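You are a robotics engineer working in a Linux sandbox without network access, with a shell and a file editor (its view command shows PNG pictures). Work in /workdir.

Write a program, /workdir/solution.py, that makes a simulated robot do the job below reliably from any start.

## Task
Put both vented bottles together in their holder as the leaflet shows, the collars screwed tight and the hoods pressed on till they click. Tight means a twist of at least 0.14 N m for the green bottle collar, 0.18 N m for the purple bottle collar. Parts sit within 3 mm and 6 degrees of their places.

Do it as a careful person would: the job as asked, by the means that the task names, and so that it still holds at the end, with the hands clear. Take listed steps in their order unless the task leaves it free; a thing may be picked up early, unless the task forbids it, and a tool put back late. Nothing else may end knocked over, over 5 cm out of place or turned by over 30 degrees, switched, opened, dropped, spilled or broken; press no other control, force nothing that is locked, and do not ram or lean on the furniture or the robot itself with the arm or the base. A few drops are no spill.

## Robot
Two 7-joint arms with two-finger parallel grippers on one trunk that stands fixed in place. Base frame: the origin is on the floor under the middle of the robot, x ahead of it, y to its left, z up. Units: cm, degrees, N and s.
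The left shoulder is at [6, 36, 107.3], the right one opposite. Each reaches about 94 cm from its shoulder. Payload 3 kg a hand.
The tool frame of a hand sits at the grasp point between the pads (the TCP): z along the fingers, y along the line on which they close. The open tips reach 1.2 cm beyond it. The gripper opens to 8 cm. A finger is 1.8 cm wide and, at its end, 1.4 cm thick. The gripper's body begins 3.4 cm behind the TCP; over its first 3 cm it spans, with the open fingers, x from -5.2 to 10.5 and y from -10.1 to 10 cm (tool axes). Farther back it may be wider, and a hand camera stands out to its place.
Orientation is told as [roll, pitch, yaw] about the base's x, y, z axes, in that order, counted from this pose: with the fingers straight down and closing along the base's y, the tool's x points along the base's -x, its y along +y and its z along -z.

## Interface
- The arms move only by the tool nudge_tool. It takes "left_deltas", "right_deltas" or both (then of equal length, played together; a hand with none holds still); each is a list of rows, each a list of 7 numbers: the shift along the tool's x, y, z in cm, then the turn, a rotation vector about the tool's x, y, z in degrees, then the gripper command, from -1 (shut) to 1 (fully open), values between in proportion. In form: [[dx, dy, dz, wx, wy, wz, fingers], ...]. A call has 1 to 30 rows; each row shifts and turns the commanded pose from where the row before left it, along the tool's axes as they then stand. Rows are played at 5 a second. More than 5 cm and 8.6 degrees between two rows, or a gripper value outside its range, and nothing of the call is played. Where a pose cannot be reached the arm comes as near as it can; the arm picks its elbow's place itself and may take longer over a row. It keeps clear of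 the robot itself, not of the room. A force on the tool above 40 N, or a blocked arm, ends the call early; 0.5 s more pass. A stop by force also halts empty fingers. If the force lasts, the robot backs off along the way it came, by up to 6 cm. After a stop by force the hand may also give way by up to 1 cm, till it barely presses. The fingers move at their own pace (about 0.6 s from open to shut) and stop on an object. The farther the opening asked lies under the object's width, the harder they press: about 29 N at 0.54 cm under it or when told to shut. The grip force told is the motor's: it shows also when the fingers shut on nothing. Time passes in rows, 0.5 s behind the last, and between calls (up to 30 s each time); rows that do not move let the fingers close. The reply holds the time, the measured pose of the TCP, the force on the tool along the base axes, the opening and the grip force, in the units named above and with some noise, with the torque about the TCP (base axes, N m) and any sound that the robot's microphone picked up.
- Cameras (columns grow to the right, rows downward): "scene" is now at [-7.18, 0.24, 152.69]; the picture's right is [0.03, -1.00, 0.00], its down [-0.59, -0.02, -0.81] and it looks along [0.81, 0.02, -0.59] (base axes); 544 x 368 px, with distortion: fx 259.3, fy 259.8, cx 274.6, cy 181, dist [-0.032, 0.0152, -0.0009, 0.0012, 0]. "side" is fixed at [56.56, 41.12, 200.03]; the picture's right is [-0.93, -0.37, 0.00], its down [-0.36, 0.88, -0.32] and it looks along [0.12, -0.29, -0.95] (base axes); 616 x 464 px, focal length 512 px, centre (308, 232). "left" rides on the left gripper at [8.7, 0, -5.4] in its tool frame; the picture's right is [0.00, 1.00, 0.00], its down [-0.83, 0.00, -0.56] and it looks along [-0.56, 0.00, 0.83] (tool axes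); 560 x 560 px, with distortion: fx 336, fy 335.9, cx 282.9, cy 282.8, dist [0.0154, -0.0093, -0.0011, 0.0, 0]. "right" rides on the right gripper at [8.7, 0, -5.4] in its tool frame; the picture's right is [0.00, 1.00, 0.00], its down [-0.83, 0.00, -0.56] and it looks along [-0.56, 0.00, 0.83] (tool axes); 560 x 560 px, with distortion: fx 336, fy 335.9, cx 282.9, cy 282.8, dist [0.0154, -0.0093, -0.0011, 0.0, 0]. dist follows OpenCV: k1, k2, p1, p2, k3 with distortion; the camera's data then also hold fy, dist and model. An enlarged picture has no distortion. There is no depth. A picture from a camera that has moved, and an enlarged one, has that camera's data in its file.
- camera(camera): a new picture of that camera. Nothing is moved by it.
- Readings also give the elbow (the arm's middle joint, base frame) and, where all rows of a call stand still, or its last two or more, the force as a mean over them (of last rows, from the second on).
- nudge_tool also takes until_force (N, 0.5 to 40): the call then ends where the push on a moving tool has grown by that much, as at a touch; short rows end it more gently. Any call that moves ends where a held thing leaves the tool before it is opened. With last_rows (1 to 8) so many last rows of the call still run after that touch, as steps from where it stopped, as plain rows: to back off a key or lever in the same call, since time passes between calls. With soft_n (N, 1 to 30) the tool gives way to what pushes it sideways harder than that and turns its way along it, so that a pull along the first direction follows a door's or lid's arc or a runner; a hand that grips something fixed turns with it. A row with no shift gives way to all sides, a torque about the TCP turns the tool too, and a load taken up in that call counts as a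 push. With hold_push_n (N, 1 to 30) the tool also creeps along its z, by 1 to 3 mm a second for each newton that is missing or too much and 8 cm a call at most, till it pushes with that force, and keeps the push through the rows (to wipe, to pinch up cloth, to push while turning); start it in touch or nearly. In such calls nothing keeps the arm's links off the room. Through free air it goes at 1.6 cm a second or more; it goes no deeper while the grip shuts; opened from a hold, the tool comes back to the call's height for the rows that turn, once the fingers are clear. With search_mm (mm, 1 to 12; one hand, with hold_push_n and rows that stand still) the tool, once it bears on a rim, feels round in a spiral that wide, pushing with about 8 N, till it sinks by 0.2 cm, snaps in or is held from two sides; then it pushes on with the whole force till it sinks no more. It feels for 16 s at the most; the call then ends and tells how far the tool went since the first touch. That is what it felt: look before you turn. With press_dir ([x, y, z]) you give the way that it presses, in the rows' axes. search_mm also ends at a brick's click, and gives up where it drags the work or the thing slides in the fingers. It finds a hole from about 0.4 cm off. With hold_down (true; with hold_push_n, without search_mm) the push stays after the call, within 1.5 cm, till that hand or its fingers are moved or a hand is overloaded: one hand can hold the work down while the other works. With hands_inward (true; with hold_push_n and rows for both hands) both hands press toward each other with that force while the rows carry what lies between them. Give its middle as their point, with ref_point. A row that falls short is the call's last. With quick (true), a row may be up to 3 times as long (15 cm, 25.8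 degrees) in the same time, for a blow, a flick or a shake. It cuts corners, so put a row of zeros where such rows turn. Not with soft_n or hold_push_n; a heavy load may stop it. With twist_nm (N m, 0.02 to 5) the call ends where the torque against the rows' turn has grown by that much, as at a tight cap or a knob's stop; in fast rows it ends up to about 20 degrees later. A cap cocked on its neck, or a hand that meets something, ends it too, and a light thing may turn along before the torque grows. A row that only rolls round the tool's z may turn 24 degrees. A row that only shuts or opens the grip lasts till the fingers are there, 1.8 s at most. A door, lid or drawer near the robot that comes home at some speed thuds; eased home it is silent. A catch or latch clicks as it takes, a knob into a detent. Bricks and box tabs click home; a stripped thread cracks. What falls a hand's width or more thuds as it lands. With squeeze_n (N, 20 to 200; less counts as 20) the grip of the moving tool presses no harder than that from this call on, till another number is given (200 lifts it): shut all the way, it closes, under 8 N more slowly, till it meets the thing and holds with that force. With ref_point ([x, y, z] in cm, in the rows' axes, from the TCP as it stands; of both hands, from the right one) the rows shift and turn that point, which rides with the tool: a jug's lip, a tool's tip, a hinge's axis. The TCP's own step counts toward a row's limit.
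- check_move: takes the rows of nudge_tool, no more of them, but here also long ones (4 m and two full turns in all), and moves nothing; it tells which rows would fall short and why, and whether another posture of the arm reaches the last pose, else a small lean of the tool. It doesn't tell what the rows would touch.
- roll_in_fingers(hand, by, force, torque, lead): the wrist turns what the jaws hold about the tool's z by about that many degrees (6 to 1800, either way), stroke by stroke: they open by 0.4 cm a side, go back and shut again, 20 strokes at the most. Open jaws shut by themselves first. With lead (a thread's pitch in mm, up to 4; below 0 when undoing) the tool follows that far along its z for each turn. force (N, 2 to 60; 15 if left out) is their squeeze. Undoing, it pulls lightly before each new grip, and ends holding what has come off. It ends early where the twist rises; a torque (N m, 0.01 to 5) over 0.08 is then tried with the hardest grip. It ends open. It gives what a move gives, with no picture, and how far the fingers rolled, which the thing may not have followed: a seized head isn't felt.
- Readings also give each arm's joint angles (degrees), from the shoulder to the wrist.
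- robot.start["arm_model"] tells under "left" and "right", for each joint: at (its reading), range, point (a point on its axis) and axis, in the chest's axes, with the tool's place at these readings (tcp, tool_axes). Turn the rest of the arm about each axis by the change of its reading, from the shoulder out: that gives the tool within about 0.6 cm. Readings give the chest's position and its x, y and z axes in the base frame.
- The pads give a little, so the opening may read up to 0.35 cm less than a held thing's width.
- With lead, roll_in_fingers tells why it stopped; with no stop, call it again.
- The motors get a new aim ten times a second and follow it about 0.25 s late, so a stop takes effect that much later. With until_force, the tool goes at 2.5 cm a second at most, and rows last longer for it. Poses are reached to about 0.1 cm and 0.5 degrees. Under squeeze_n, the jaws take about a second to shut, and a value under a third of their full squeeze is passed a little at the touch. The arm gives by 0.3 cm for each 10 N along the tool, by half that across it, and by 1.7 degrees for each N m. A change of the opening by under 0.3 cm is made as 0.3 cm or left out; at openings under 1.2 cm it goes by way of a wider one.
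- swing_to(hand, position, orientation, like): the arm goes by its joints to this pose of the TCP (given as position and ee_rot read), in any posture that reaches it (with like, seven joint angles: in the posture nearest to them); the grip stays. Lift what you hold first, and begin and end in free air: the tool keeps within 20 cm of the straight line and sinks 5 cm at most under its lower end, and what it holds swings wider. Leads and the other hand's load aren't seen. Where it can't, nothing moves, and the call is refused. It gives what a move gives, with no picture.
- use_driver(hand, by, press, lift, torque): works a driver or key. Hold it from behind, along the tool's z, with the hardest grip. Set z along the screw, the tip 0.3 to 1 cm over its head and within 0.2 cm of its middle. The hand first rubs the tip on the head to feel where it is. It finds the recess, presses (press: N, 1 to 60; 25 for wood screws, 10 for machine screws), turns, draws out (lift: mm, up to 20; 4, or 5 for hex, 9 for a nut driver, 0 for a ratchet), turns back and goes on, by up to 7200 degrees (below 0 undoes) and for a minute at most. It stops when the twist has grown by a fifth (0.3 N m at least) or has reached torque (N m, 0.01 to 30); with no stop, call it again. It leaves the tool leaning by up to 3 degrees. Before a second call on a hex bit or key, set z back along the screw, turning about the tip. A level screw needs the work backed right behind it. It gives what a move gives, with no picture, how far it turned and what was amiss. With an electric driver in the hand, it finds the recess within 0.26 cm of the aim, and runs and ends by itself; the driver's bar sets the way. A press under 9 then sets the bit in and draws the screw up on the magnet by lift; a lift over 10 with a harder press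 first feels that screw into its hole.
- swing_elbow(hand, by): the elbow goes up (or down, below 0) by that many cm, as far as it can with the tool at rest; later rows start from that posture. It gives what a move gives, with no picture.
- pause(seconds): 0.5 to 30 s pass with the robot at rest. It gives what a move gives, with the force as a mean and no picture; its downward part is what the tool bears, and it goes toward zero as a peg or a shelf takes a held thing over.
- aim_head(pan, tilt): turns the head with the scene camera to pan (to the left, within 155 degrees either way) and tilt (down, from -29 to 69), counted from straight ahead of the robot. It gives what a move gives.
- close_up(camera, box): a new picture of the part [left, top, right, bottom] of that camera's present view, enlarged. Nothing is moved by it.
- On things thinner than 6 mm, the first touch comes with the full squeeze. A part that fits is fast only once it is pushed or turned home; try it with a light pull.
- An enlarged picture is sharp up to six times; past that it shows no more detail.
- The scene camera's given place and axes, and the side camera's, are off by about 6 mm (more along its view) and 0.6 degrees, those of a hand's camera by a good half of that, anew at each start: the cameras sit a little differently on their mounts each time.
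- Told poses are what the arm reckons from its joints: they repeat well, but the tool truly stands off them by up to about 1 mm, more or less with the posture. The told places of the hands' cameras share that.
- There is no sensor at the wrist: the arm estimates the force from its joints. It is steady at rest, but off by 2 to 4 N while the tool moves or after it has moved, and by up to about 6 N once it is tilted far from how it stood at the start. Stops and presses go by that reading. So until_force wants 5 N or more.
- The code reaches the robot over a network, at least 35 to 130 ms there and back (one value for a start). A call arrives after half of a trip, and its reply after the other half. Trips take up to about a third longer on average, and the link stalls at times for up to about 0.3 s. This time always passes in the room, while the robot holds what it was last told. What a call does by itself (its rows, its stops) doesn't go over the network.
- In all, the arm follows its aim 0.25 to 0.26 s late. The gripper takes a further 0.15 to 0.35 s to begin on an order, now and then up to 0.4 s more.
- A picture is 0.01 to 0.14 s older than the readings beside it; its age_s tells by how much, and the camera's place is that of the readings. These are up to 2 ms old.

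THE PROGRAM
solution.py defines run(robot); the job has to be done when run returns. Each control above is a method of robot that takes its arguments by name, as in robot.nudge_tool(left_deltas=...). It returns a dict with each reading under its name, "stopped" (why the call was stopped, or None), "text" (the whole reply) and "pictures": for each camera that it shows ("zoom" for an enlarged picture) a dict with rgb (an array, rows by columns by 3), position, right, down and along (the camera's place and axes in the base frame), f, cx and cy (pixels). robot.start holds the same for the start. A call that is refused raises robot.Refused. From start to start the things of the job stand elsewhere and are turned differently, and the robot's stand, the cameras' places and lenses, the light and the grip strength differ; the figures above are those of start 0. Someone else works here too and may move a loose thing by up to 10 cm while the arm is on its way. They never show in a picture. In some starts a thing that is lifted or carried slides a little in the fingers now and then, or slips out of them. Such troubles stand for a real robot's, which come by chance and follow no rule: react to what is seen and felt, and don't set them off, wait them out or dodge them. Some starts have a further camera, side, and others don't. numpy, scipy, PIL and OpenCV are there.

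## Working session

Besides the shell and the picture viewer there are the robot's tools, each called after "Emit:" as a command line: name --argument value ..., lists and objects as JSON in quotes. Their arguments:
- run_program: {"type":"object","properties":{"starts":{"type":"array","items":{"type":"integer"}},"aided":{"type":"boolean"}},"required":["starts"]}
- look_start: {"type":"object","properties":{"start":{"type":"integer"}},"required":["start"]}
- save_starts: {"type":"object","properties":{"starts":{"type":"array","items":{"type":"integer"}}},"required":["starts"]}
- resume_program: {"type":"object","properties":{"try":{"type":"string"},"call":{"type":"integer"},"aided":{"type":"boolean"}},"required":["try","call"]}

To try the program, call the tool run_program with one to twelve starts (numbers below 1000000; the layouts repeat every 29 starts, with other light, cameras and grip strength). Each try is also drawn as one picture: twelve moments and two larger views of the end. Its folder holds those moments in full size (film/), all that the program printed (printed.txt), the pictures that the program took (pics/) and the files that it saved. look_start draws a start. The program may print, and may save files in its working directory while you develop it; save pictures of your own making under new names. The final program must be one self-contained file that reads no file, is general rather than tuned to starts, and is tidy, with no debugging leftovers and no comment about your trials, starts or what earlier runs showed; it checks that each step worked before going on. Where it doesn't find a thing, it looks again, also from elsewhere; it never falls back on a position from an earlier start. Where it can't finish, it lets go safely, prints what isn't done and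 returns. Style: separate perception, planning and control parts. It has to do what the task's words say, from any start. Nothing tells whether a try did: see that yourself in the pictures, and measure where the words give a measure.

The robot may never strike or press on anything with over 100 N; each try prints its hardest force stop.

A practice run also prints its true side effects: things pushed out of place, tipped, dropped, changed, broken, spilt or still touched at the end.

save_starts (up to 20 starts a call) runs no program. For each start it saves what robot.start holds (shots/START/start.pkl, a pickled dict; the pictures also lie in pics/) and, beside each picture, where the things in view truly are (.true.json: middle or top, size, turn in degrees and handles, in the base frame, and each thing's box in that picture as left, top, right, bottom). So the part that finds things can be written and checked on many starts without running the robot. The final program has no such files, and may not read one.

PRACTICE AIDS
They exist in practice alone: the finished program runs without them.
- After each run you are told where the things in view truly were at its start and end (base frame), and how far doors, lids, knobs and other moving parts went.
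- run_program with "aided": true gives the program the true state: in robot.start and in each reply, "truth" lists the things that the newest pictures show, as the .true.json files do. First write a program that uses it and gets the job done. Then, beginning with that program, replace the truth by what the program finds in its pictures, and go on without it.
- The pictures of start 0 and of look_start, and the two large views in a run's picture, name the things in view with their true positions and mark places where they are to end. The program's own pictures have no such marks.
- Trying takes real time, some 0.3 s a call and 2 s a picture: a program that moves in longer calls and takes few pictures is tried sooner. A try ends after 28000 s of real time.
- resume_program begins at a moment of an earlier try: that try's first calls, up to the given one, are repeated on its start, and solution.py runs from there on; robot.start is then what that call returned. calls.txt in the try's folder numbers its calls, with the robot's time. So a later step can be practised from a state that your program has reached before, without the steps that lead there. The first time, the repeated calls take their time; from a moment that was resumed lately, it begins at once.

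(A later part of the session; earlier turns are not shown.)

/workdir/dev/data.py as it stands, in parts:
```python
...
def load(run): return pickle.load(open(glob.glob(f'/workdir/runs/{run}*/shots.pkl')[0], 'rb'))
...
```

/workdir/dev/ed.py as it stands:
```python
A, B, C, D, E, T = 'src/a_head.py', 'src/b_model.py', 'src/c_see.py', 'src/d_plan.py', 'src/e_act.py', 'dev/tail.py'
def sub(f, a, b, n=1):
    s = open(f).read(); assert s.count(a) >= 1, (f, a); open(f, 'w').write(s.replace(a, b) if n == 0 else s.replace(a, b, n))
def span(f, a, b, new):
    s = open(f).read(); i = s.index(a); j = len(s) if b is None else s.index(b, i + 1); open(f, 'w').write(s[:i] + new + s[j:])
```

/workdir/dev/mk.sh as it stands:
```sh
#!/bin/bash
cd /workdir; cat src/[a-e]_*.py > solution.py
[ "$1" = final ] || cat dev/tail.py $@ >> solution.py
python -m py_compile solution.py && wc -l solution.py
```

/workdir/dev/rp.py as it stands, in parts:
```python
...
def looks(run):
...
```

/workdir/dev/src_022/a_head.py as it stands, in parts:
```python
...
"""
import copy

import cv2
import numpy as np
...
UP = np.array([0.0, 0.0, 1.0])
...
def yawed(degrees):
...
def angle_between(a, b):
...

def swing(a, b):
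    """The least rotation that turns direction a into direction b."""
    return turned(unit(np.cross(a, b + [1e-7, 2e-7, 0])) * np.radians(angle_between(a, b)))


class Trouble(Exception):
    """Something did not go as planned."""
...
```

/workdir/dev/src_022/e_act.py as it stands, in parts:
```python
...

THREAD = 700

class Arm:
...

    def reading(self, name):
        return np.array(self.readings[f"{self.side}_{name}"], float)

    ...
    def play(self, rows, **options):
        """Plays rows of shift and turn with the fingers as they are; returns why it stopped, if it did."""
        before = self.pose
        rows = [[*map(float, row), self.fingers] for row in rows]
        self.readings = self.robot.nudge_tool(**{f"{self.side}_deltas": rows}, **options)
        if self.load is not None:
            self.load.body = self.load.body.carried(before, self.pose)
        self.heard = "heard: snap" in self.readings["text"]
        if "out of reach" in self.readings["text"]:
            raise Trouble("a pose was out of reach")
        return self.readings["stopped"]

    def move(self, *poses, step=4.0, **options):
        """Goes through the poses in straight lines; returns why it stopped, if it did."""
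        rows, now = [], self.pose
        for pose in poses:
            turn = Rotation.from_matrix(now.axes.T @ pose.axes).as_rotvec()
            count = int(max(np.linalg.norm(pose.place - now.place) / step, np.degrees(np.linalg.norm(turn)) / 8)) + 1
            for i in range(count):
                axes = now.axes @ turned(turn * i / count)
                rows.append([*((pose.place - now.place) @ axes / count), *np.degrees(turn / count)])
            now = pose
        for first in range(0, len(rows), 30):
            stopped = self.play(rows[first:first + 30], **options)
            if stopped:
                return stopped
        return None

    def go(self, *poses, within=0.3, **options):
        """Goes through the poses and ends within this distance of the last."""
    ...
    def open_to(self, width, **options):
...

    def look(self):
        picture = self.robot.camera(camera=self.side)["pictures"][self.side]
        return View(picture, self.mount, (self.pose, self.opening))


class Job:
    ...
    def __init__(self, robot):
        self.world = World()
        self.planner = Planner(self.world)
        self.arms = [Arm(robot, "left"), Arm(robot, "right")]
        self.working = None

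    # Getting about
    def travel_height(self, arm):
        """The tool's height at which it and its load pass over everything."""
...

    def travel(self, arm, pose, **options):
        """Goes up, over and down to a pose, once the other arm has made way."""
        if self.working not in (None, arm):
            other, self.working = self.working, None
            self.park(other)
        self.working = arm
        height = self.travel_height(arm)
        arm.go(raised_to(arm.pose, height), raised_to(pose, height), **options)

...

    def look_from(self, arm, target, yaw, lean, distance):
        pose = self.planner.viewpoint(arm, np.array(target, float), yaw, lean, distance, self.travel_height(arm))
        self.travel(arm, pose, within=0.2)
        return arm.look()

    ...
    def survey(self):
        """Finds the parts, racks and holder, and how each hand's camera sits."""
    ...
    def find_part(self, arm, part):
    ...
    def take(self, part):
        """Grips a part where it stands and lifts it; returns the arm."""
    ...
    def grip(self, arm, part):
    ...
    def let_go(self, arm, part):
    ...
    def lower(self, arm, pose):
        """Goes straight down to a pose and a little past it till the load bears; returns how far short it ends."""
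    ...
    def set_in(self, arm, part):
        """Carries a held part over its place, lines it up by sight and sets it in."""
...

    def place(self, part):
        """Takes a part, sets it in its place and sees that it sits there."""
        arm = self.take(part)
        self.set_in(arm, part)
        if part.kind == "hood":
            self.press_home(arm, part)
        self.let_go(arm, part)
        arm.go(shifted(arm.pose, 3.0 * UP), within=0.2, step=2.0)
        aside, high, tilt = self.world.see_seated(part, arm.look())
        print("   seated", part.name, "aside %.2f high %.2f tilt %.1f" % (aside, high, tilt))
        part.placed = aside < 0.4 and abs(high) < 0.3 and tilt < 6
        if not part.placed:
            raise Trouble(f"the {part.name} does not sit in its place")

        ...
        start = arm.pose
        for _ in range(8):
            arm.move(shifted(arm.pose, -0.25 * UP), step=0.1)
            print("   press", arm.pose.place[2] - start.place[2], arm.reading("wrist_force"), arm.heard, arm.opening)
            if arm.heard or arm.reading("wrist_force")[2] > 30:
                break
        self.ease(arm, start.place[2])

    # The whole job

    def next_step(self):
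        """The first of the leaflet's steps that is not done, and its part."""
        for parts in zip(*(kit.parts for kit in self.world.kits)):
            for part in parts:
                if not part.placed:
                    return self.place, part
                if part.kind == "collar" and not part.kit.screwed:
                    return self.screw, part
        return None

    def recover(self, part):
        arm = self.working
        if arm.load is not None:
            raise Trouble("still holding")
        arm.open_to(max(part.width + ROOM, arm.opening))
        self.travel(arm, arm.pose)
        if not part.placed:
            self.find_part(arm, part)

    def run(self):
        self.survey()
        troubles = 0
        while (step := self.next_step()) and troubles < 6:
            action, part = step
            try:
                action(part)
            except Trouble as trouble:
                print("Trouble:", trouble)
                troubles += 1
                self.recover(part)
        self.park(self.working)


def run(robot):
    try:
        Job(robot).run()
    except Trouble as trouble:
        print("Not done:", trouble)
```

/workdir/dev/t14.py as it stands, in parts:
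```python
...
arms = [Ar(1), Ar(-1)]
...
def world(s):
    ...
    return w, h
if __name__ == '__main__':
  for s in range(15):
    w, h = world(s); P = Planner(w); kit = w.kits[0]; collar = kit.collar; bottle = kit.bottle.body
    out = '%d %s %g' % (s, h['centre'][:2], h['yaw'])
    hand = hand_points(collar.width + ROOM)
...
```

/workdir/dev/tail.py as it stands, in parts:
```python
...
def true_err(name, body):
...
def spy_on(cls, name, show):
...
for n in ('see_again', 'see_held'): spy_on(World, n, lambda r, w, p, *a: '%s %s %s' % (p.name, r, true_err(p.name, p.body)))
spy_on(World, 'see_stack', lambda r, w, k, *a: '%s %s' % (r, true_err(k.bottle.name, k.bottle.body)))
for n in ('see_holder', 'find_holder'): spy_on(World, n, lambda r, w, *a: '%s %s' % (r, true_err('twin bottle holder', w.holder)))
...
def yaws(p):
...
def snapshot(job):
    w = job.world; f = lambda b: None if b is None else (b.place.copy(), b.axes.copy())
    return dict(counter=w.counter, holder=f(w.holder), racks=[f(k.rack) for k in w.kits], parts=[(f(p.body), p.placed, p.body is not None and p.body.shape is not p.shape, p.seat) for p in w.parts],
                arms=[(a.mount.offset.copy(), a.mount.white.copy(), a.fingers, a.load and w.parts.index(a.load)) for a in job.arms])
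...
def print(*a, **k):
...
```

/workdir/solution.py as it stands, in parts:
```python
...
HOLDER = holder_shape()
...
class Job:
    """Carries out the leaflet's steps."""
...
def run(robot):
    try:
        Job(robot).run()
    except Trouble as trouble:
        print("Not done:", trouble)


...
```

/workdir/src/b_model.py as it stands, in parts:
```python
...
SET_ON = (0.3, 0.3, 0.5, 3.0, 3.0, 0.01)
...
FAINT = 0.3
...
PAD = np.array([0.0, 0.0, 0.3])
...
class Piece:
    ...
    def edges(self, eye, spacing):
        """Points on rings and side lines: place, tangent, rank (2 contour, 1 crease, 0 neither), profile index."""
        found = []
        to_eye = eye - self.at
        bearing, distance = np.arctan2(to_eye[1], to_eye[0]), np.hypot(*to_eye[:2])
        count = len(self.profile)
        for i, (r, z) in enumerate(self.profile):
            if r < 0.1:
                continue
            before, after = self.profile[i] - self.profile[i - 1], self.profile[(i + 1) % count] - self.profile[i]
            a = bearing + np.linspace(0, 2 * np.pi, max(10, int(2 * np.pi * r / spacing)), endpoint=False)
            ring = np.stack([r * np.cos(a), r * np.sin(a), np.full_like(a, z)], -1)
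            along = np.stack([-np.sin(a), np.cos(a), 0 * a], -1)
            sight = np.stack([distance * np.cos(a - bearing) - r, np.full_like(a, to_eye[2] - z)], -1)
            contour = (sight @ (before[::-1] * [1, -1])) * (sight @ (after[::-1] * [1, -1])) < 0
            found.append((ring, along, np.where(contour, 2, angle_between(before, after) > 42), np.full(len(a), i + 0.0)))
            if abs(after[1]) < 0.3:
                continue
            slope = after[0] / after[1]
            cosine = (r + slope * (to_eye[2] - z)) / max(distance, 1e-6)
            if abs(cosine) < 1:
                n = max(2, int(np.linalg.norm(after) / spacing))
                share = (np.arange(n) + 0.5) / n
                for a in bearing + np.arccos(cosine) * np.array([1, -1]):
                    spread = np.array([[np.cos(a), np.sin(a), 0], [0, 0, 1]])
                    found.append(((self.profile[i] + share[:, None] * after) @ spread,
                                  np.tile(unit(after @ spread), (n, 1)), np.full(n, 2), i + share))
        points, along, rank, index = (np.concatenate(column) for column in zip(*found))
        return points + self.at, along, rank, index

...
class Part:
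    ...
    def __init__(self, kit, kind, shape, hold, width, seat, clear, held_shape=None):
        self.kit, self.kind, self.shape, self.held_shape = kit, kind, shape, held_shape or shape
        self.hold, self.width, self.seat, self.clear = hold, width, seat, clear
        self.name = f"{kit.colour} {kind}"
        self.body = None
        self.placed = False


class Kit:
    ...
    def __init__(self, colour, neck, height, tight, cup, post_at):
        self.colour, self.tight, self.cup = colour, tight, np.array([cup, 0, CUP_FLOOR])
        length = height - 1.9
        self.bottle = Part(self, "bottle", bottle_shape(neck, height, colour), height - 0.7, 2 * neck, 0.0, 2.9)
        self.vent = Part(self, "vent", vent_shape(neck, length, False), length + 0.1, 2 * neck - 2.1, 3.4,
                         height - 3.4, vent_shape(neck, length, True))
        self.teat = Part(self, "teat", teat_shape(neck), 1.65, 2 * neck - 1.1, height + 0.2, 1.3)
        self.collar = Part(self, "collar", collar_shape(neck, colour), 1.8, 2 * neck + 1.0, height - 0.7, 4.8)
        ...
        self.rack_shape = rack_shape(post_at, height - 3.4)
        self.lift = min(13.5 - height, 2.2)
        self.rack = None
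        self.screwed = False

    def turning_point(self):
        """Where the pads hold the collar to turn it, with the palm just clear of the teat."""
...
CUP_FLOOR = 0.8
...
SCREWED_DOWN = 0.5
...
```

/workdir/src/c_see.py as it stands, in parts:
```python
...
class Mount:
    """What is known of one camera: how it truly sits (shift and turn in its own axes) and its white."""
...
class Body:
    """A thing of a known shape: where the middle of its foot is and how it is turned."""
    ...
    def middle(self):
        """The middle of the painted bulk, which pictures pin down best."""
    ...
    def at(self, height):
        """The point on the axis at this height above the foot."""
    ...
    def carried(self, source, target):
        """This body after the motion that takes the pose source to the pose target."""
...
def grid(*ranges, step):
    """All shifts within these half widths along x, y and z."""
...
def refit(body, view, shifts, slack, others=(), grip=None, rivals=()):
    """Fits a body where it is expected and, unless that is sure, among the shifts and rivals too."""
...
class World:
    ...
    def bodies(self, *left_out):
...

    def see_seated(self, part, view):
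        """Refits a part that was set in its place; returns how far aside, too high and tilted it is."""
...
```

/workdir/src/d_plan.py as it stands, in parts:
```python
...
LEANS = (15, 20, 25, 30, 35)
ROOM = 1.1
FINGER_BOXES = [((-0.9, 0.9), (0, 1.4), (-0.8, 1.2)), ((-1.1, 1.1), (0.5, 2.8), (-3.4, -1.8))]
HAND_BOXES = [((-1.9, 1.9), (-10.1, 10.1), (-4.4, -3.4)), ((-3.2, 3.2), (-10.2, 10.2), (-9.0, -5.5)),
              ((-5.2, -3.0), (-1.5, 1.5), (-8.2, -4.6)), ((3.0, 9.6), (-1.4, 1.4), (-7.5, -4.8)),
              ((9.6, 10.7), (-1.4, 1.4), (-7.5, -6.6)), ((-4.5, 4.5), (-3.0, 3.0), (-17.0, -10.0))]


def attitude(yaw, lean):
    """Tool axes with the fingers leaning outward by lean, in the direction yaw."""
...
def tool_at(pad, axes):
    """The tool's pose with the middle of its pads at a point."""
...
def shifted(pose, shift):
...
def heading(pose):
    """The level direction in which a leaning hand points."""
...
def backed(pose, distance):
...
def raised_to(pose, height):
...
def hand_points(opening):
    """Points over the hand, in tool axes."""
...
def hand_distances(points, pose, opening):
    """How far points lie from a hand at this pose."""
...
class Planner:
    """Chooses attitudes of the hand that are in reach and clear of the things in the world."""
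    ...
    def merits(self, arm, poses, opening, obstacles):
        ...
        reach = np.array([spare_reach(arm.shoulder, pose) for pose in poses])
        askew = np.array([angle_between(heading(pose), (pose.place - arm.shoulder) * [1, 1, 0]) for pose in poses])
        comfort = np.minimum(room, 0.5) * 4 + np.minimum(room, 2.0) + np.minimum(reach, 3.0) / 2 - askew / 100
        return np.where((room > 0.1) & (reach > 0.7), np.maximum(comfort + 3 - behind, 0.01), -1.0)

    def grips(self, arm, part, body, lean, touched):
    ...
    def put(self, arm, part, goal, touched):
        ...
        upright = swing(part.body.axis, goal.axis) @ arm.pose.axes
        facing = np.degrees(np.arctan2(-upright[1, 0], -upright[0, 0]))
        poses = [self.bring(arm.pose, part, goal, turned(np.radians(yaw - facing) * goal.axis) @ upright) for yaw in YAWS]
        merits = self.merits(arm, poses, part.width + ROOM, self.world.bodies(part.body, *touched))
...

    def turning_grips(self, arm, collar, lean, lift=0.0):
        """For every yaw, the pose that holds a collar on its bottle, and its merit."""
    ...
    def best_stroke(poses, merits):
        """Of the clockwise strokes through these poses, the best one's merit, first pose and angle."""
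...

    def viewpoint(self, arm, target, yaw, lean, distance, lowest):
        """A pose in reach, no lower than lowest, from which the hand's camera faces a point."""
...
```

```bash
cd /workdir && cat > dev/t15.py <<'EOF'
exec(open('/workdir/dev/t14.py').read().split("if __name__")[0])
YAWS = np.arange(-220, 106, 5)
for s in (0, 1, 3, 4, 6, 9, 12):
    w, h = world(s); P = Planner(w); kit = w.kits[0]; collar = kit.collar; bottle = kit.bottle.body
    out = '%d %s %g' % (s, h['centre'][:2], h['yaw'])
    hand = hand_points(collar.width + ROOM)
    TL = (-20, -15, -10, -5, 0, 5, 10, 15, 20, 25)
    TG = {(a.side, lean): P.turning_grips(a, collar, lean) for a in arms for lean in TL}
    TP = {k: np.array([p.world(hand) for p in v[0]]) for k, v in TG.items()}
    for z, lean, roll in ((8.0, 62, 0), (8.4, 65, 0), (8.5, 69, 0), (6.6, 85, 180), (7.5, 90, 180), (6.0, 78, 180)):
        opts = []; can = []
        for steady, turner in (arms, arms[::-1]):
            for yaw in range(-45, 91, 5):
                p0 = backed(Body(None, [*bottle.middle[:2], 91 + z], attitude(yaw, lean)), 0.9)
                R = lambda p: Body(None, p.place, p.axes @ yawed(roll))
                pose = R(p0)
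                m = P.merits(steady, [R(backed(p0, b)) for b in (0, 3, 7, 11)], 2*(bottle.shape.radius+ROOM), w.bodies()).min()
                if m <= 0: continue
                can.append(yaw)
                for tl in TL:
                    poses, merits = TG[turner.side, tl]; ok = merits > 0
                    if not ok.any(): continue
                    room = np.full(len(ok), -1.0); room[ok] = hand_distances(TP[turner.side, tl][ok], pose, 4.6).min(1)
                    me, p, ang = P.best_stroke(poses, np.where(room > 0.3, merits + 3*np.minimum(room, 1.2), -1) * ok)
                    if me > 0:
                        i = poses.index(p); j = i - ang//5
                        opts.append((me + m, 'hold %s %d m%.1f turn %d/%d %d room %.1f m%.1f' % (steady.side, yaw, m, YAWS[i], tl, ang, room[j:i+1].min(), merits[j:i+1].min())))
        out += '\n    %s ' % ((z, lean, roll),) + (max(opts)[1] if opts else 'FAIL %s' % sorted(set(can)))
    print(out, flush=True)
EOF
time python dev/t15.py
```

```text
0 [75.0, 1.8] -65
    (8.0, 62, 0) hold R 90 m3.8 turn 105/-20 15 room 0.9 m6.2
    (8.4, 65, 0) hold R 90 m4.0 turn 105/-20 15 room 1.0 m6.2
    (8.5, 69, 0) hold L 35 m6.7 turn -110/-5 15 room 0.4 m6.3
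    (6.6, 85, 180) hold R 60 m5.7 turn 105/-20 15 room 1.7 m6.2
    (7.5, 90, 180) hold R 60 m6.1 turn 105/-20 15 room 2.1 m6.2
    (6.0, 78, 180) hold R 60 m5.7 turn 105/-20 15 room 1.1 m6.2
1 [76.9, 2.7] -85
    (8.0, 62, 0) hold R 80 m2.5 turn 105/-20 15 room 0.4 m2.2
    (8.4, 65, 0) hold R 85 m2.0 turn 105/-20 15 room 0.7 m2.2
    (8.5, 69, 0) hold L 20 m6.8 turn -130/-5 20 room 0.6 m5.3
    (6.6, 85, 180) FAIL [0, 5, 10, 15, 20, 25, 30, 35]
    (7.5, 90, 180) hold L 0 m5.6 turn 45/5 15 room 0.5 m7.1
    (6.0, 78, 180) FAIL [5, 10, 15, 20, 25, 30, 35]
3 [78.8, 1.5] -74
    (8.0, 62, 0) FAIL [20, 25, 30, 35, 40, 45, 50, 55, 60, 80, 85, 90]
    (8.4, 65, 0) FAIL [15, 20, 25, 30, 35, 40, 45, 50, 55, 60, 80, 85, 90]
    (8.5, 69, 0) FAIL [15, 20, 25, 30]
    (6.6, 85, 180) FAIL [10, 15, 20, 25, 30, 35]
    (7.5, 90, 180) FAIL [10, 15, 20, 25, 30, 35]
    (6.0, 78, 180) FAIL [15, 20, 25, 30, 35]
4 [78.1, 4.7] -87
    (8.0, 62, 0) hold R 90 m3.0 turn 105/-20 15 room 0.9 m5.4
    (8.4, 65, 0) hold R 90 m3.0 turn 105/-20 15 room 1.0 m5.4
    (8.5, 69, 0) FAIL [5, 10, 15, 20, 25]
    (6.6, 85, 180) FAIL [0, 5, 10, 15, 20, 25, 30, 35]
    (7.5, 90, 180) hold R 35 m5.7 turn 105/-20 15 room 0.4 m5.4
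    (6.0, 78, 180) FAIL [0, 5, 10, 15, 20, 25, 30, 35]
6 [78.6, 2.3] -91
    (8.0, 62, 0) FAIL [0, 5, 10, 15, 20, 25, 30, 35, 40, 45, 50, 55, 60, 65, 85, 90]
    (8.4, 65, 0) FAIL [0, 5, 10, 15, 20, 25, 30, 35, 40, 45, 50, 55, 60, 65, 85, 90]
    (8.5, 69, 0) hold L 20 m6.8 turn -130/-5 20 room 0.6 m5.7
    (6.6, 85, 180) FAIL [-5, 0, 5, 10, 15, 20, 25, 30, 35, 40]
    (7.5, 90, 180) hold L 0 m6.1 turn 45/5 15 room 0.5 m7.2
    (6.0, 78, 180) FAIL [-5, 0, 5, 10, 15, 20, 25, 30, 35, 40]
9 [78.6, 2.8] -99
    (8.0, 62, 0) hold R 90 m1.9 turn -60/25 15 room 0.3 m3.4
    (8.4, 65, 0) hold R 90 m1.7 turn 105/-20 15 room 1.0 m2.0
    (8.5, 69, 0) hold L 25 m6.8 turn -130/-5 25 room 0.6 m5.8
    (6.6, 85, 180) hold R 45 m5.5 turn 105/-20 15 room 0.7 m2.0
    (7.5, 90, 180) hold L -10 m6.0 turn 35/5 15 room 0.5 m7.4
    (6.0, 78, 180) hold R 90 m0.3 turn -55/25 15 room 1.8 m6.6
12 [76.1, 2.2] -87
    (8.0, 62, 0) hold R 90 m6.5 turn 105/-20 25 room 0.9 m5.6
    (8.4, 65, 0) hold R 90 m6.3 turn 105/-15 15 room 1.0 m6.3
    (8.5, 69, 0) hold L 30 m6.7 turn 60/0 20 room 0.5 m7.1
    (6.6, 85, 180) hold L 30 m6.4 turn 75/0 15 room 0.7 m7.0
    (7.5, 90, 180) hold L 5 m6.2 turn 50/5 15 room 0.5 m8.1
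    (6.0, 78, 180) hold R 35 m5.5 turn 95/-20 15 room 0.4 m5.6
real	0m33.549s
user	0m33.360s
sys	0m0.170s
```

```bash
cd /workdir && cat runs/*/trace.txt | grep -o "heard.*" | sort | uniq -c | sort -rn | head; python - <<'EOF'
import pickle
s=pickle.load(open('/workdir/shots/0/start.pkl','rb'))
print(s.keys())
for side in ('left','right'):
    m=s['arm_model'][side]; print(side, {k:(v if k in('range','at') else '') for k,v in m.items()})
print(s['arm_model']['right'])
EOF
grep -n "STOP" runs/03[0-5]*/trace.txt | cut -c1-330 | head -20
```

```text
      3 heard: snap
      1 heard: thud
dict_keys(['stopped', 'text', 'time_s', 'left_position', 'left_ee_rot', 'left_wrist_force', 'left_ft_torque', 'left_grip_width', 'left_gripper_force', 'left_joint angles', 'left_elbow', 'right_position', 'right_ee_rot', 'right_wrist_force', 'right_ft_torque', 'right_grip_width', 'right_gripper_force', 'right_joint angles', 'right_elbow', 'chest position', 'chest axes', 'head pan, tilt', 'pictures', 'arm_model'])
left {'at': [10.74, -3.22, 6.49, 91.69, 0.38, 91.46, 17.1], 'range': [[-164.0, 164.0], [-99.0, 99.0], [-164.0, 164.0], [6.0, 174.0], [-164.0, 164.0], [-33.0, 179.0], [-209.0, 119.0]], 'point': '', 'axis': '', 'slides': '', 'tcp': '', 'tool_axes': ''}
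right {'at': [6.48, -17.19, 10.11, 114.84, 2.99, 82.13, 15.71], 'range': [[-164.0, 164.0], [-99.0, 99.0], [-164.0, 164.0], [6.0, 174.0], [-164.0, 164.0], [-33.0, 179.0], [-209.0, 119.0]], 'point': '', 'axis': '', 'slides': '', 'tcp': '', 'tool_axes': ''}
{'at': [6.48, -17.19, 10.11, 114.84, 2.99, 82.13, 15.71], 'range': [[-164.0, 164.0], [-99.0, 99.0], [-164.0, 164.0], [6.0, 174.0], [-164.0, 164.0], [-33.0, 179.0], [-209.0, 119.0]], 'point': [[6.0, -36.0, 0.0], [6.0, -36.0, 0.0], [-3.28, -37.05, 30.19], [4.27, -34.74, 32.59], [41.85, -23.71, 35.48], [41.85, -23.71, 35.48], [50.32, -21.32, 24.77]], 'axis': [[0.0, 0.0, 1.0], [-0.1128, 0.9936, 0.0], [-0.2937, -0.0333, 0.9553], [-0.2776, 0.9593, -0.0519], [0.9534, 0.2685, -0.1373], [-0.2711, 0.9626, -0.0002], [-0.0002, -0.0003, -1.0]], 'slides': [False, False, False, False, False, False, False], 'tcp': [50.32, -21.33, 14.77], 'tool_axes': [[-1.0, -0.0003, 0.0002], [-0.0003, 1.0, -0.0003], [-0.0002, -0.0003, -1.0]]}
```

```bash
cd /workdir && grep -n "press\|hood" runs/022_start5/trace.txt | cut -c1-220 | tail -40; sed -n 1,12p runs/022_start5/calls.txt | cut -c1-200
```

```text
5:     find_standing purple hood 0.17  q 0.17 0.1s
8:     find_standing green hood 0.71 err [-0.52  0.46  0.03] tilt 0.0/0 q 0.09 0.1s
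23:     find_standing purple hood 0.15  q 0.00 0.2s
26:     find_standing green hood 0.78 err [-0.12  0.1   0.03] tilt 0.0/0 q 0.08 0.3s
37:     find_standing purple hood 0.94 err [0.05 0.24 0.03] tilt 0.0/0 q 0.03 0.1s
40:     find_standing green hood 0.00  q 0.16 0.0s
55:     find_standing purple hood 0.87 err [-0.06 -0.05 -0.02] tilt 0.0/0 q 0.15 0.3s
58:     find_standing green hood 0.29  q 0.00 0.2s
551:     see_again purple hood True err [-0.17 -0.05  0.15] tilt 1.3/0 q 0.94 0.0s
555:     see_again purple hood True err [-0.16 -0.01 -0.01] tilt 0.6/0 q 0.94 0.0s
558:     see_again purple hood True err [-0.15 -0.03 -0.03] tilt 0.2/0 q 0.83 0.0s
563:     see_held purple hood True err [-0.1  -0.04 -0.1 ] tilt 1.2/1 q 0.71 0.0s
568:     see_held purple hood True err [-0.12 -0.07 -0.17] tilt 2.3/1 q 0.78 0.0s
576:#    press -0.030000000000001137 [ 1.6 -1.4  3.7] False 4.36
578:#    press -0.04999999999999716 [ 1.1 -1.5  6.5] False 4.36
580:#    press -0.1700000000000017 [ 1.4 -0.2  9.1] True 4.36
587:     see_seated purple hood [0.15 0.02 1.28] err [-0.07 -0.08 -0.1 ] tilt 1.2/0 yaw -149 bottle -146 z 102.7 q 0.79 0.1s
588:#    seated purple hood aside 0.15 high 0.02 tilt 1.3
592:     see_again green hood True err [-0.22  0.07  0.21] tilt 1.0/0 q 0.85 0.0s
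596:     see_again green hood True err [-0.13  0.08  0.09] tilt 0.3/0 q 0.93 0.0s
601:     see_again green hood True err [-0.12  0.09  0.03] tilt 0.3/0 q 0.92 0.0s
606:     see_held green hood True err [-0.22  0.13  0.02] tilt 0.5/0 q 0.79 0.0s
610:     see_held green hood True err [-0.2   0.15 -0.02] tilt 0.3/1 q 0.80 0.0s
617:#    press -0.07000000000000739 [-1.  -1.6  5. ] False 5.33
619:#    press -0.09000000000000341 [-1.  -1.4  7. ] False 5.33
621:#    press -0.10000000000000853 [-1.1 -0.9  9.4] False 5.33
623:#    press -0.10999999999999943 [-2.6  0.6 16.1] False 5.33
625:#    press -0.14000000000000057 [-3.3  1.5 17.2] False 5.33
627:#    press -0.18999999999999773 [-4.4  1.9 21.7] True 5.33
634:     see_seated green hood [ 0.02 -0.08  0.25] err [-0.1   0.08  0.01] tilt 0.4/0 yaw 163 bottle -163 z 105.7 q 0.73 0.1s
635:#    seated green hood aside 0.02 high -0.08 tilt 0.3
1 1.2 s nudge_tool
2 1.3 s camera
3 4.2 s nudge_tool
4 4.3 s camera
5 6.3 s nudge_tool
6 6.3 s camera
7 8.7 s nudge_tool
8 8.8 s camera
9 10.8 s nudge_tool
10 10.9 s camera
11 18.9 s nudge_tool
12 20.2 s nudge_tool
```

```bash
cd /workdir && cat > /tmp/e.py <<'EOF'
exec(open('dev/ed.py').read())
sub(B, "        self.lift = min(13.5 - height, 2.2)\n", "")
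sub(D, '''        askew = np.array([angle_between(heading(pose), (pose.place - arm.shoulder) * [1, 1, 0]) for pose in poses])
        comfort = np.minimum(room, 0.5) * 4 + np.minimum(room, 2.0) + np.minimum(reach, 3.0) / 2 - askew / 100
        return np.where((room > 0.1) & (reach > 0.7), np.maximum(comfort + 3 - behind, 0.01), -1.0)
''', '''        askew = arm.sign * np.array([bearing(heading(pose)) - bearing(pose.place - arm.shoulder) for pose in poses])
        comfort = np.minimum(room, 0.5) * 4 + np.minimum(room, 2.0) + np.minimum(reach, 3.0) / 2 - np.abs(askew) / 100
        return np.where((room > 0.1) & (reach > 0.7) & (askew < 112), np.maximum(comfort + 3 - behind, 0.01), -1.0)
''')
sub(A, "def swing(a, b):", '''def bearing(v):
    return float(np.degrees(np.arctan2(v[1], v[0])))


def swing(a, b):''')
sub(B, '''        bearing, distance = np.arctan2(to_eye[1], to_eye[0]), np.hypot(*to_eye[:2])''', '''        facing, distance = np.arctan2(to_eye[1], to_eye[0]), np.hypot(*to_eye[:2])''')
sub(B, "a = bearing + np.linspace", "a = facing + np.linspace")
sub(B, "np.cos(a - bearing)", "np.cos(a - facing)")
sub(B, "for a in bearing + np.arccos", "for a in facing + np.arccos")
sub(D, "        facing = np.degrees(np.arctan2(-upright[1, 0], -upright[0, 0]))\n", "        facing = bearing(-upright[:, 0])\n")
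span(D, "    def turning_grips(", "    def viewpoint(", '''    def turning_grips(self, arm, collar, lean, lift):
        """For every yaw, the pose that holds a collar on its raised bottle, and its merit."""
        kit = collar.kit
        poses = [tool_at(kit.turning_point() + lift * UP, attitude(yaw, lean)) for yaw in YAWS]
        return poses, self.merits(arm, poses, collar.width + ROOM, self.world.bodies(*self.world.stack(kit)))

    @staticmethod
    def best_stroke(poses, merits):
        """Of the clockwise strokes through these poses, the best one's merit, first pose and angle."""
        best = (0.0, None, 0)
        for first in np.flatnonzero(merits > 0):
            for last in range(max(first - 16, 0), first - 2):
                angle = YAWS[first] - YAWS[last]
                worst = merits[last:first + 1].min()
                if worst > 0 and worst + np.log(angle) > best[0]:
                    best = (worst + np.log(angle), poses[first], angle)
        return best

    def steadying_grips(self, arm, kit, lift):
        """The best few poses, with their merits, that hold a kit's raised bottle from the front."""
        bottle, stack, grips = kit.bottle.body, self.world.stack(kit), []
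        obstacles = self.world.bodies(*stack) + [shifted(body, lift * UP) for body in stack]
        opening = 2 * (bottle.shape.radius + ROOM)
        height = min(CUP_FLOOR + lift + bottle.shape.height - 2.9, 9.7)
        for yaw in range(-45, 56, 5):
            pose = Body(None, [*bottle.middle[:2], self.world.counter + height], attitude(yaw, 74 if height > 9 else 69))
            pose = backed(pose, 0.8)
            merit = self.merits(arm, [backed(pose, back) for back in (0, 3, 7, 11)], opening, obstacles).min()
            if merit > 0:
                grips.append((merit, pose))
        return sorted(grips, key=first_of, reverse=True)[:8]

    def screwing(self, arms, collar):
        """How one hand steadies a bottle while the other turns its collar.

        The bottle is raised a little in its cup only if the hands have no room otherwise.
        """
        kit, options = collar.kit, []
        hand = hand_points(collar.width + ROOM)
        for lift in (0.0, 2.2):
            for steady, turner in (arms, arms[::-1]):
                holds = self.steadying_grips(steady, kit, lift)
                for lean in range(0, 21, 5):
                    poses, merits = self.turning_grips(turner, collar, lean, lift)
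                    points = np.array([pose.world(hand) for pose in poses])
                    for held_merit, held in holds:
                        room = hand_distances(points, held, 2 * kit.bottle.shape.radius).min(1)
                        usable = (merits > 0) & (room > 0.5)
                        merit, first, angle = self.best_stroke(poses, usable * (merits + 3 * np.minimum(room, 1.2)))
                        if merit > 0:
                            options.append((merit + held_merit, Screwing(steady, held, turner, first.axes, angle, lift)))
            if options:
                return max(options, key=first_of)[1]
        raise Trouble(f"the hands have no room to tighten the {collar.name}")

    def pressing(self, arms, hood):
        """The arm and the pose at which its shut fingertips touch the top of a hood."""
        top, options = hood.body.at(hood.shape.height), []
        obstacles = self.world.bodies(*self.world.stack(hood.kit))
        for arm in arms:
            for lean in (5, 10, *LEANS):
                poses = [Body(None, top - axes @ FINGERTIP, axes) for axes in (attitude(yaw, lean) for yaw in YAWS)]
                merits = self.merits(arm, [shifted(pose, -UP) for pose in poses], 0.0, obstacles)
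                if merits.max() > 0:
                    options.append((merits.max() - lean / 15 + 2 * arm.working, arm, poses[merits.argmax()]))
        if not options:
            raise Trouble(f"no hand can press the {hood.name}")
        return max(options, key=first_of)[1:]

''')
sub(D, "ROOM = 1.1\n", "ROOM = 1.1\nFINGERTIP = np.array([0.7, 0.0, 1.2])\n")
sub(D, "def attitude(yaw, lean):", '''Screwing = namedtuple("Screwing", "steady held turner axes angle lift")


def attitude(yaw, lean):''')
sub(D, "((-4.5, 4.5), (-3.0, 3.0), (-17.0, -10.0))]\n\n\n", "((-4.5, 4.5), (-3.0, 3.0), (-17.0, -10.0))]\n\n")
sub(A, "import copy\n", "import copy\nfrom collections import namedtuple\n")

span(E, "THREAD = 700", "    def reading(self", '''THREAD = 1000


class Link:
    """The robot's latest readings and the clicks that it has heard."""

    def __init__(self, robot):
        self.robot, self.readings, self.clicks = robot, robot.start, 0

    def nudge(self, **arguments):
        try:
            self.readings = self.robot.nudge_tool(**arguments)
        except self.robot.Refused as refusal:
            raise Trouble(f"a move was refused: {refusal}") from refusal
        self.clicks += any(line.startswith("heard") and "snap" in line for line in self.readings["text"].splitlines())
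        return self.readings


class Arm:
    """One arm with its gripper and camera."""

    def __init__(self, link, side):
        self.link, self.side = link, side
        self.sign = 1 if side == "left" else -1
        start = link.readings
        self.mount = Mount(start["pictures"][side])
        chest = np.array(start["chest axes"], float).T
        self.shoulder = np.array(start["chest position"]) + chest @ start["arm_model"][side]["point"][0]
        self.fingers = 1.0
        self.load = None
        self.working = False

''')
sub(E, 'np.array(self.readings[f"{self.side}_{name}"], float)', 'np.array(self.link.readings[f"{self.side}_{name}"], float)')
span(E, '        self.readings = self.robot.nudge_tool(**{f"{self.side}_deltas"', "    def move(self", '''        reply = self.link.nudge(**{f"{self.side}_deltas": rows}, **options)
        if self.load is not None:
            self.load.body = self.load.body.carried(before, self.pose)
        if "out of reach" in reply["text"]:
            raise Trouble("a pose was out of reach")
        return reply["stopped"]

''')
sub(E, "self.robot.camera(camera", "self.link.robot.camera(camera")
sub(E, '''    def look(self):''', '''    def twist(self, point):
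        """The torque on the tool about the upright through a point."""
        lever = (self.pose.place - point) / 100
        return self.reading("ft_torque")[2] + np.cross(lever, self.reading("wrist_force"))[2]

    def look(self):''')
sub(E, '''        self.arms = [Arm(robot, "left"), Arm(robot, "right")]
        self.working = None
''', '''        self.link = Link(robot)
        self.arms = [Arm(self.link, "left"), Arm(self.link, "right")]
''')
span(E, "    def travel(self, arm", "    def look_from(", '''    def pass_over(self, arm, pose, **options):
        """Goes up and over everything to a pose, or to above it if it is low."""
        height = self.travel_height(arm)
        arm.go(raised_to(arm.pose, height), raised_to(pose, height), **options)

    def travel(self, arm, pose, **options):
        """Passes over to a pose once the other arm has made way."""
        for other in self.arms:
            if other is not arm and other.working:
                self.park(other)
        arm.working = True
        self.pass_over(arm, pose, **options)

    def park(self, arm):
        self.pass_over(arm, Body(None, [48, 38 * arm.sign, self.world.counter + 27], attitude(0, 15)), within=1.0)
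        arm.working = False

''')
span(E, "    def place(self, part):", "    # The whole job", '''    def check_seated(self, arm, part):
        """Backs off from a part that has been let go and sees that it sits in its place."""
        arm.go(shifted(arm.pose, 3.0 * UP), within=0.2, step=2.0)
        aside, high, tilt = self.world.see_seated(part, arm.look())
        print("   seated", part.name, "aside %.2f high %.2f tilt %.1f" % (aside, high, tilt))
        part.placed = aside < 0.4 and abs(high) < 0.3 and tilt < 6
        if not part.placed:
            raise Trouble(f"the {part.name} does not sit in its place")

    def place(self, part):
        """Takes a part, sets it in its place and sees that it sits there."""
        arm = self.take(part)
        clicks = self.link.clicks
        self.set_in(arm, part)
        self.let_go(arm, part)
        part.fast = part.kind != "collar" and (part.kind != "hood" or self.link.clicks > clicks)
        self.check_seated(arm, part)

    # Screwing and pressing

    def press_home(self, hood):
        """Presses on a hood with the shut fingertips till it clicks."""
        arm, pose = self.planner.pressing(self.arms, hood)
        self.travel(arm, pose, within=0.2)
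        arm.open_to(0, squeeze_n=20)
        arm.go(shifted(pose, 0.5 * UP), within=0.1, step=1.5, until_force=10)
        clicks, idle = self.link.clicks, arm.reading("wrist_force")[2]
        for row in range(12):
            arm.play([[*(-0.25 * UP @ arm.pose.axes), 0, 0, 0]])
            print("   press %.2f" % (arm.pose.place[2] - pose.place[2]), arm.reading("wrist_force"), self.link.clicks - clicks)
            if self.link.clicks > clicks or arm.reading("wrist_force")[2] - idle > 31:
                break
        hood.fast = self.link.clicks > clicks
        arm.go(shifted(pose, 1.0 * UP), step=1.0)
        arm.open_to(hood.width + ROOM)
        self.check_seated(arm, hood)
        if not hood.fast:
            raise Trouble(f"the {hood.name} has not clicked")

    def centre_on(self, arm, collar, axes, lift):
        """Lines up the open hand by sight with a collar on its bottle, this high above the grip."""
        for _ in range(2):
            if not self.world.see_collar(collar, arm.look()):
                raise Trouble(f"the {collar.name} is not where it was")
            goal = tool_at(collar.kit.turning_point() + lift * UP, axes)
            if np.linalg.norm(arm.pose.place - goal.place) > 0.1:
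                arm.go(raised_to(goal, arm.pose.place[2]), goal, within=0.1, step=1.5, until_force=10)

    def steady(self, plan, bottle):
        """Brings the steadying hand in from the front and shuts it on a bottle."""
        arm, held = plan.steady, backed(Body(None, [*bottle.body.at(6)[:2], plan.held.place[2]], plan.held.axes), 0.8)
        arm.working = True
        arm.fingers = (bottle.shape.radius + ROOM) / 2 - 1
        arm.go(*self.way_in(held), within=0.2)
        arm.go(held, within=0.1, step=1.5, until_force=8)
        arm.open_to(0, squeeze_n=25)
        if abs(arm.opening - 2 * bottle.shape.radius) > 0.6:
            raise Trouble(f"the fingers did not shut on the {bottle.name}")
        return held

    def way_in(self, held):
        """The poses by which a hand comes to the front of a bottle."""
        return [shifted(backed(held, 20), 10 * UP), shifted(backed(held, 11), 1.0 * UP), backed(held, 5)]

    def stroke(self, plan, kit, angle):
        """Turns the gripped collar clockwise, at most by this angle; returns the twist that it then takes."""
        arm, point = plan.turner, kit.turning_point()
        first, slack = arm.pose, (arm.twist(point), plan.steady.twist(point))
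        down = -UP @ first.axes
        creeping, twist = 0, 0.0
        while (left := angle - (bearing(heading(first)) - bearing(heading(arm.pose)))) > 1 and twist < kit.tight + 0.15:
            turn, count = (min(left, 1.5), 1) if creeping else (left, int(left / 5) + 1)
            rows = [[0, 0, 0, *(down * turn / count)]] * count + [np.zeros(6)] * 2
            options = {} if creeping else {"twist_nm": kit.tight + 0.1}
            stopped = arm.play(rows, ref_point=PAD.tolist(), **options)
            twists = np.array([arm.twist(point), plan.steady.twist(point)]) - slack
            twist = (twists[0] - twists[1]) / 2
            print("   stroke %.1f of %.1f" % (turn, left), twists, plan.steady.reading("wrist_force"), bool(stopped))
            creeping = 4 if stopped or twist > kit.tight / 2 else max(creeping - 1, 0)
        return twist

    def wind_down(self, plan, collar):
        """Turns a collar down its thread, stroke by stroke, till it is tight."""
        arm, kit = plan.turner, collar.kit
        start = arm.pose
        for _ in range(THREAD // plan.angle + 1):
            arm.go(start, within=0.15, step=2.0)
            arm.open_to(0, squeeze_n=22)
            if abs(arm.opening - collar.width) > 0.5:
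                raise Trouble(f"the fingers did not shut on the {collar.name}")
            if self.stroke(plan, kit, plan.angle) >= kit.tight + 0.15:
                return
            arm.open_to(collar.width + ROOM)
        raise Trouble(f"the {collar.name} does not get tight")

    def screw(self, collar):
        """Screws a collar tight with one hand while the other holds its bottle."""
        world, kit = self.world, collar.kit
        plan = self.planner.screwing(self.arms, collar)
        arm, stack = plan.turner, world.stack(kit)
        print("plan", plan.steady.side, "%.0f" % bearing(heading(plan.held)), "turn %.0f" % bearing(heading(Body(None, UP, plan.axes))), plan.angle, plan.lift)
        arm.fingers = (collar.width + ROOM) / 4 - 1
        self.travel(arm, tool_at(kit.turning_point(), plan.axes), within=0.2)
        self.centre_on(arm, collar, plan.axes, 3.0)
        self.centre_on(arm, collar, plan.axes, 0.0)
        lowest = arm.pose
        if plan.lift:
            self.grip(arm, collar)
            arm.go(shifted(lowest, plan.lift * UP), within=0.1, step=1.0)
        held = None
        try:
            held = self.steady(plan, kit.bottle)
            arm.open_to(collar.width + ROOM)
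            self.wind_down(plan, collar)
            collar.fast = True
            collar.seat -= SCREWED_DOWN
        finally:
            plan.steady.open_to(2 * (kit.bottle.shape.radius + ROOM))
            plan.steady.go(*self.way_in(held or plan.held)[::-1], within=1.0, step=3.0)
            if plan.lift:
                self.lower(arm, shifted(arm.pose, -plan.lift * UP))
            arm.open_to(collar.width + ROOM)
            self.park(plan.steady)
        self.check_seated(arm, collar)

''')
span(E, "    def next_step(self):", "def run(robot):", '''    def next_step(self):
        """The first of the leaflet's steps that is not done, and its part."""
        for parts in zip(*(kit.parts for kit in self.world.kits)):
            for part in parts:
                if not part.placed:
                    return self.place, part
                if not part.fast:
                    return self.screw if part.kind == "collar" else self.press_home, part
        return None

    def recover(self, part):
        arm = next(arm for arm in self.arms if arm.working)
        if arm.load is not None:
            raise Trouble("still holding")
        arm.open_to(max(part.width + ROOM, arm.opening))
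        self.travel(arm, arm.pose)
        if not part.placed:
            self.find_part(arm, part)

    def run(self):
        self.survey()
        troubles = 0
        while (step := self.next_step()) and troubles < 3:
            action, part = step
            try:
                action(part)
            except Trouble as trouble:
                print("Trouble:", trouble)
                troubles += 1
                self.recover(part)
        for arm in self.arms:
            if arm.working:
                self.park(arm)


''')
sub(B, "        self.placed = False\n", "        self.placed = self.fast = False\n")
sub(B, "        self.screwed = False\n", "")
sub(C, "    def see_seated(self", '''    def see_collar(self, collar, view):
        """Refits a collar on its bottle and moves the whole stack sideways with it; tells whether it is there."""
        body, quality = refit(collar.body, view, grid(0.8, 0.8, 0.4, step=0.1), SET_ON, self.bodies(collar.body))
        if quality > FAINT:
            shift = (body.middle - collar.body.middle) * [1, 1, 0]
            for part in collar.kit.parts:
                if part.placed:
                    part.body = Body(part.shape, part.body.place + shift, part.body.axes)
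        return quality > FAINT

    def see_seated(self''')
sub(T, "spy_on(World, 'see_stack'", "spy_on(World, 'see_collar', lambda r, w, p, *a: '%s %s %s' % (r, true_err(p.name, p.body), yaws(p)))\nspy_on(World, 'see_stack'")
sub(T, "p.placed, p.body is not None and p.body.shape is not p.shape, p.seat)", "p.placed, p.body is not None and p.body.shape is not p.shape, p.seat, p.fast)")
EOF
python /tmp/e.py && grep -n "snapshot\|parts=" dev/rp.py dev/t10.py | head; cat dev/rp.py; python - <<'EOF'
import pickle
L=pickle.load(open('/workdir/runs/022_start5/looks.pkl','rb'))
for n,s in L.items():
    if 150<n<215: print(n, s['side'], [int(p[1]) for p in s['state']['parts']], [a[3] for a in s['state']['arms']])
EOF
```

```text
exec(open('/workdir/dev/lib.py').read())
TRUE_NAMES = {'green bottle': 'tall vented bottle', 'green vent': 'wide vent tube', 'green teat': 'wide latex teat', 'green collar': 'green bottle collar', 'green hood': 'green teat hood',
              'purple bottle': 'short vented bottle', 'purple vent': 'narrow vent tube', 'purple teat': 'narrow latex teat', 'purple collar': 'purple bottle collar', 'purple hood': 'purple teat hood'}
_c = {}
def looks(run):
    if run not in _c: _c[run] = pickle.load(open(glob.glob(f'/workdir/runs/{run}*/looks.pkl')[0], 'rb'))
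    return _c[run]
def restore(run, n):
    L = looks(run)[n]; st = L['state']; w = World(); w.counter = st['counter']
    f = lambda sh, b: None if b is None else Body(sh, *b)
    w.holder = f(HOLDER, st['holder'])
    for k, r in zip(w.kits, st['racks']): k.rack = f(k.rack_shape, r)
    for p, (b, placed, held, seat) in zip(w.parts, st['parts']): p.body = f(p.held_shape if held else p.shape, b); p.placed = placed; p.seat = seat
    pic = dict(L['cam'], rgb=cv2.imdecode(L['rgb'], 1)); m = Mount(pic); a = st['arms'][L['side'] == 'right']; m.offset, m.white = a[0].copy(), a[1]
    v = View(pic, m, (Body(None, *L['hand'][:2]), L['hand'][2])); v.load = None if a[3] is None else w.parts[a[3]]; v.truth = L['truth']
    return w, v, {p.name: p for p in w.parts}
def err(v, p):
    t = v.truth[TRUE_NAMES[p.name]]; return '%s err %s tilt %.1f/%g' % (p.name, p.body.at(p.shape.height/2)-t['centre'], p.body.tilt, t['tilt'])
def pic(w, v, bodies=None, k=1.5, found=False):
    O = [Outline(b, v, w.bodies(b)) for b in (w.bodies() if bodies is None else bodies)]
    return draw(v, O, k)
if __name__ == '__main__' and len(sys.argv) > 2 and sys.argv[0].endswith('rp.py'):
    ims = []
    for n in sys.argv[3:]:
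        w, v, P = restore(sys.argv[1], int(n)); im = pic(w, v); cv2.putText(im, n, (5, 30), 0, 1, (255, 0, 0), 2); ims.append(im)
    save(ims, min(len(ims), 3 if int(sys.argv[2]) > 450 else 4), int(sys.argv[2]))
151 right [1, 1, 1, 0, 0, 1, 1, 1, 0, 0] [None, None]
153 right [1, 1, 1, 0, 0, 1, 1, 1, 0, 0] [None, None]
157 right [1, 1, 1, 0, 0, 1, 1, 1, 0, 0] [None, 3]
159 right [1, 1, 1, 0, 0, 1, 1, 1, 0, 0] [None, 3]
165 right [1, 1, 1, 0, 0, 1, 1, 1, 0, 0] [None, None]
169 right [1, 1, 1, 1, 0, 1, 1, 1, 0, 0] [None, None]
176 right [1, 1, 1, 1, 0, 1, 1, 1, 0, 0] [None, None]
183 right [1, 1, 1, 1, 0, 1, 1, 1, 0, 0] [None, None]
192 right [1, 1, 1, 1, 0, 1, 1, 1, 0, 0] [None, None]
200 right [1, 1, 1, 1, 0, 1, 1, 1, 0, 0] [None, None]
207 right [1, 1, 1, 1, 0, 1, 1, 1, 0, 0] [None, None]
214 right [1, 1, 1, 1, 0, 1, 1, 1, 0, 0] [None, None]
```

```bash
cd /workdir && cat > dev/resume.py <<'EOF'
"""python dev/resume.py RUN N [python code run before the work]: builds solution.py to go on from look N of RUN."""
import sys, pickle, glob, base64, os
L = pickle.load(open(glob.glob(f'/workdir/runs/{sys.argv[1]}*/looks.pkl')[0], 'rb'))[int(sys.argv[2])]
blob = base64.b64encode(pickle.dumps((L['state'], L['side'], L['hand']))).decode()
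open('/workdir/dev/r.py', 'w').write('''

def _run(robot):
    st, side, hand = pickle.loads(__import__('base64').b64decode(%r))
    r = robot.pause(seconds=0.5)
    grey = dict(rgb=np.full((40, 40, 3), 100) + np.arange(40)[:, None, None])
    robot.start = dict(r, pictures=dict(left=grey, right=grey), arm_model=dict(left=dict(point=[[6, 36, 0]]), right=dict(point=[[6, -36, 0]])))
    job = Job(robot); w = job.world; w.counter = st['counter']
    f = lambda sh, b: None if b is None else Body(sh, *b)
    w.holder = f(HOLDER, st['holder'])
    for k, b in zip(w.kits, st['racks']): k.rack = f(k.rack_shape, b)
    for p, (b, placed, held, seat, *fast) in zip(w.parts, st['parts']):
        p.body = f(p.held_shape if held else p.shape, b); p.placed = placed; p.seat = seat; p.fast = fast[0] if fast else placed and p.kind != 'collar'
    for a, s in zip(job.arms, st['arms']):
        a.mount.offset, a.mount.white, a.fingers = s[0].copy(), s[1], s[2]; a.load = None if s[3] is None else w.parts[s[3]]; a.working = a.side == side
    P = {p.name: p for p in w.parts}; L, R = job.arms; arm = job.arms[side == 'right']
    %s
    job.work()
''' % (blob, '\n    '.join(sys.argv[3:])))
os.system('/workdir/dev/mk.sh dev/r.py')
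EOF
cat > /tmp/e.py <<'EOF'
exec(open('dev/ed.py').read())
sub(E, "    def run(self):\n        self.survey()\n", "    def work(self):\n")
sub(E, "        Job(robot).run()\n", "        job = Job(robot)\n        job.survey()\n        job.work()\n")
sub('dev/rp.py', "for p, (b, placed, held, seat) in", "for p, (b, placed, held, seat, *_) in")
EOF
python /tmp/e.py; python dev/resume.py 022_start5 165 "P['purple collar'].placed = True; P['purple collar'].body = w.seat(P['purple collar'])"
```

```text
1702 solution.py
```

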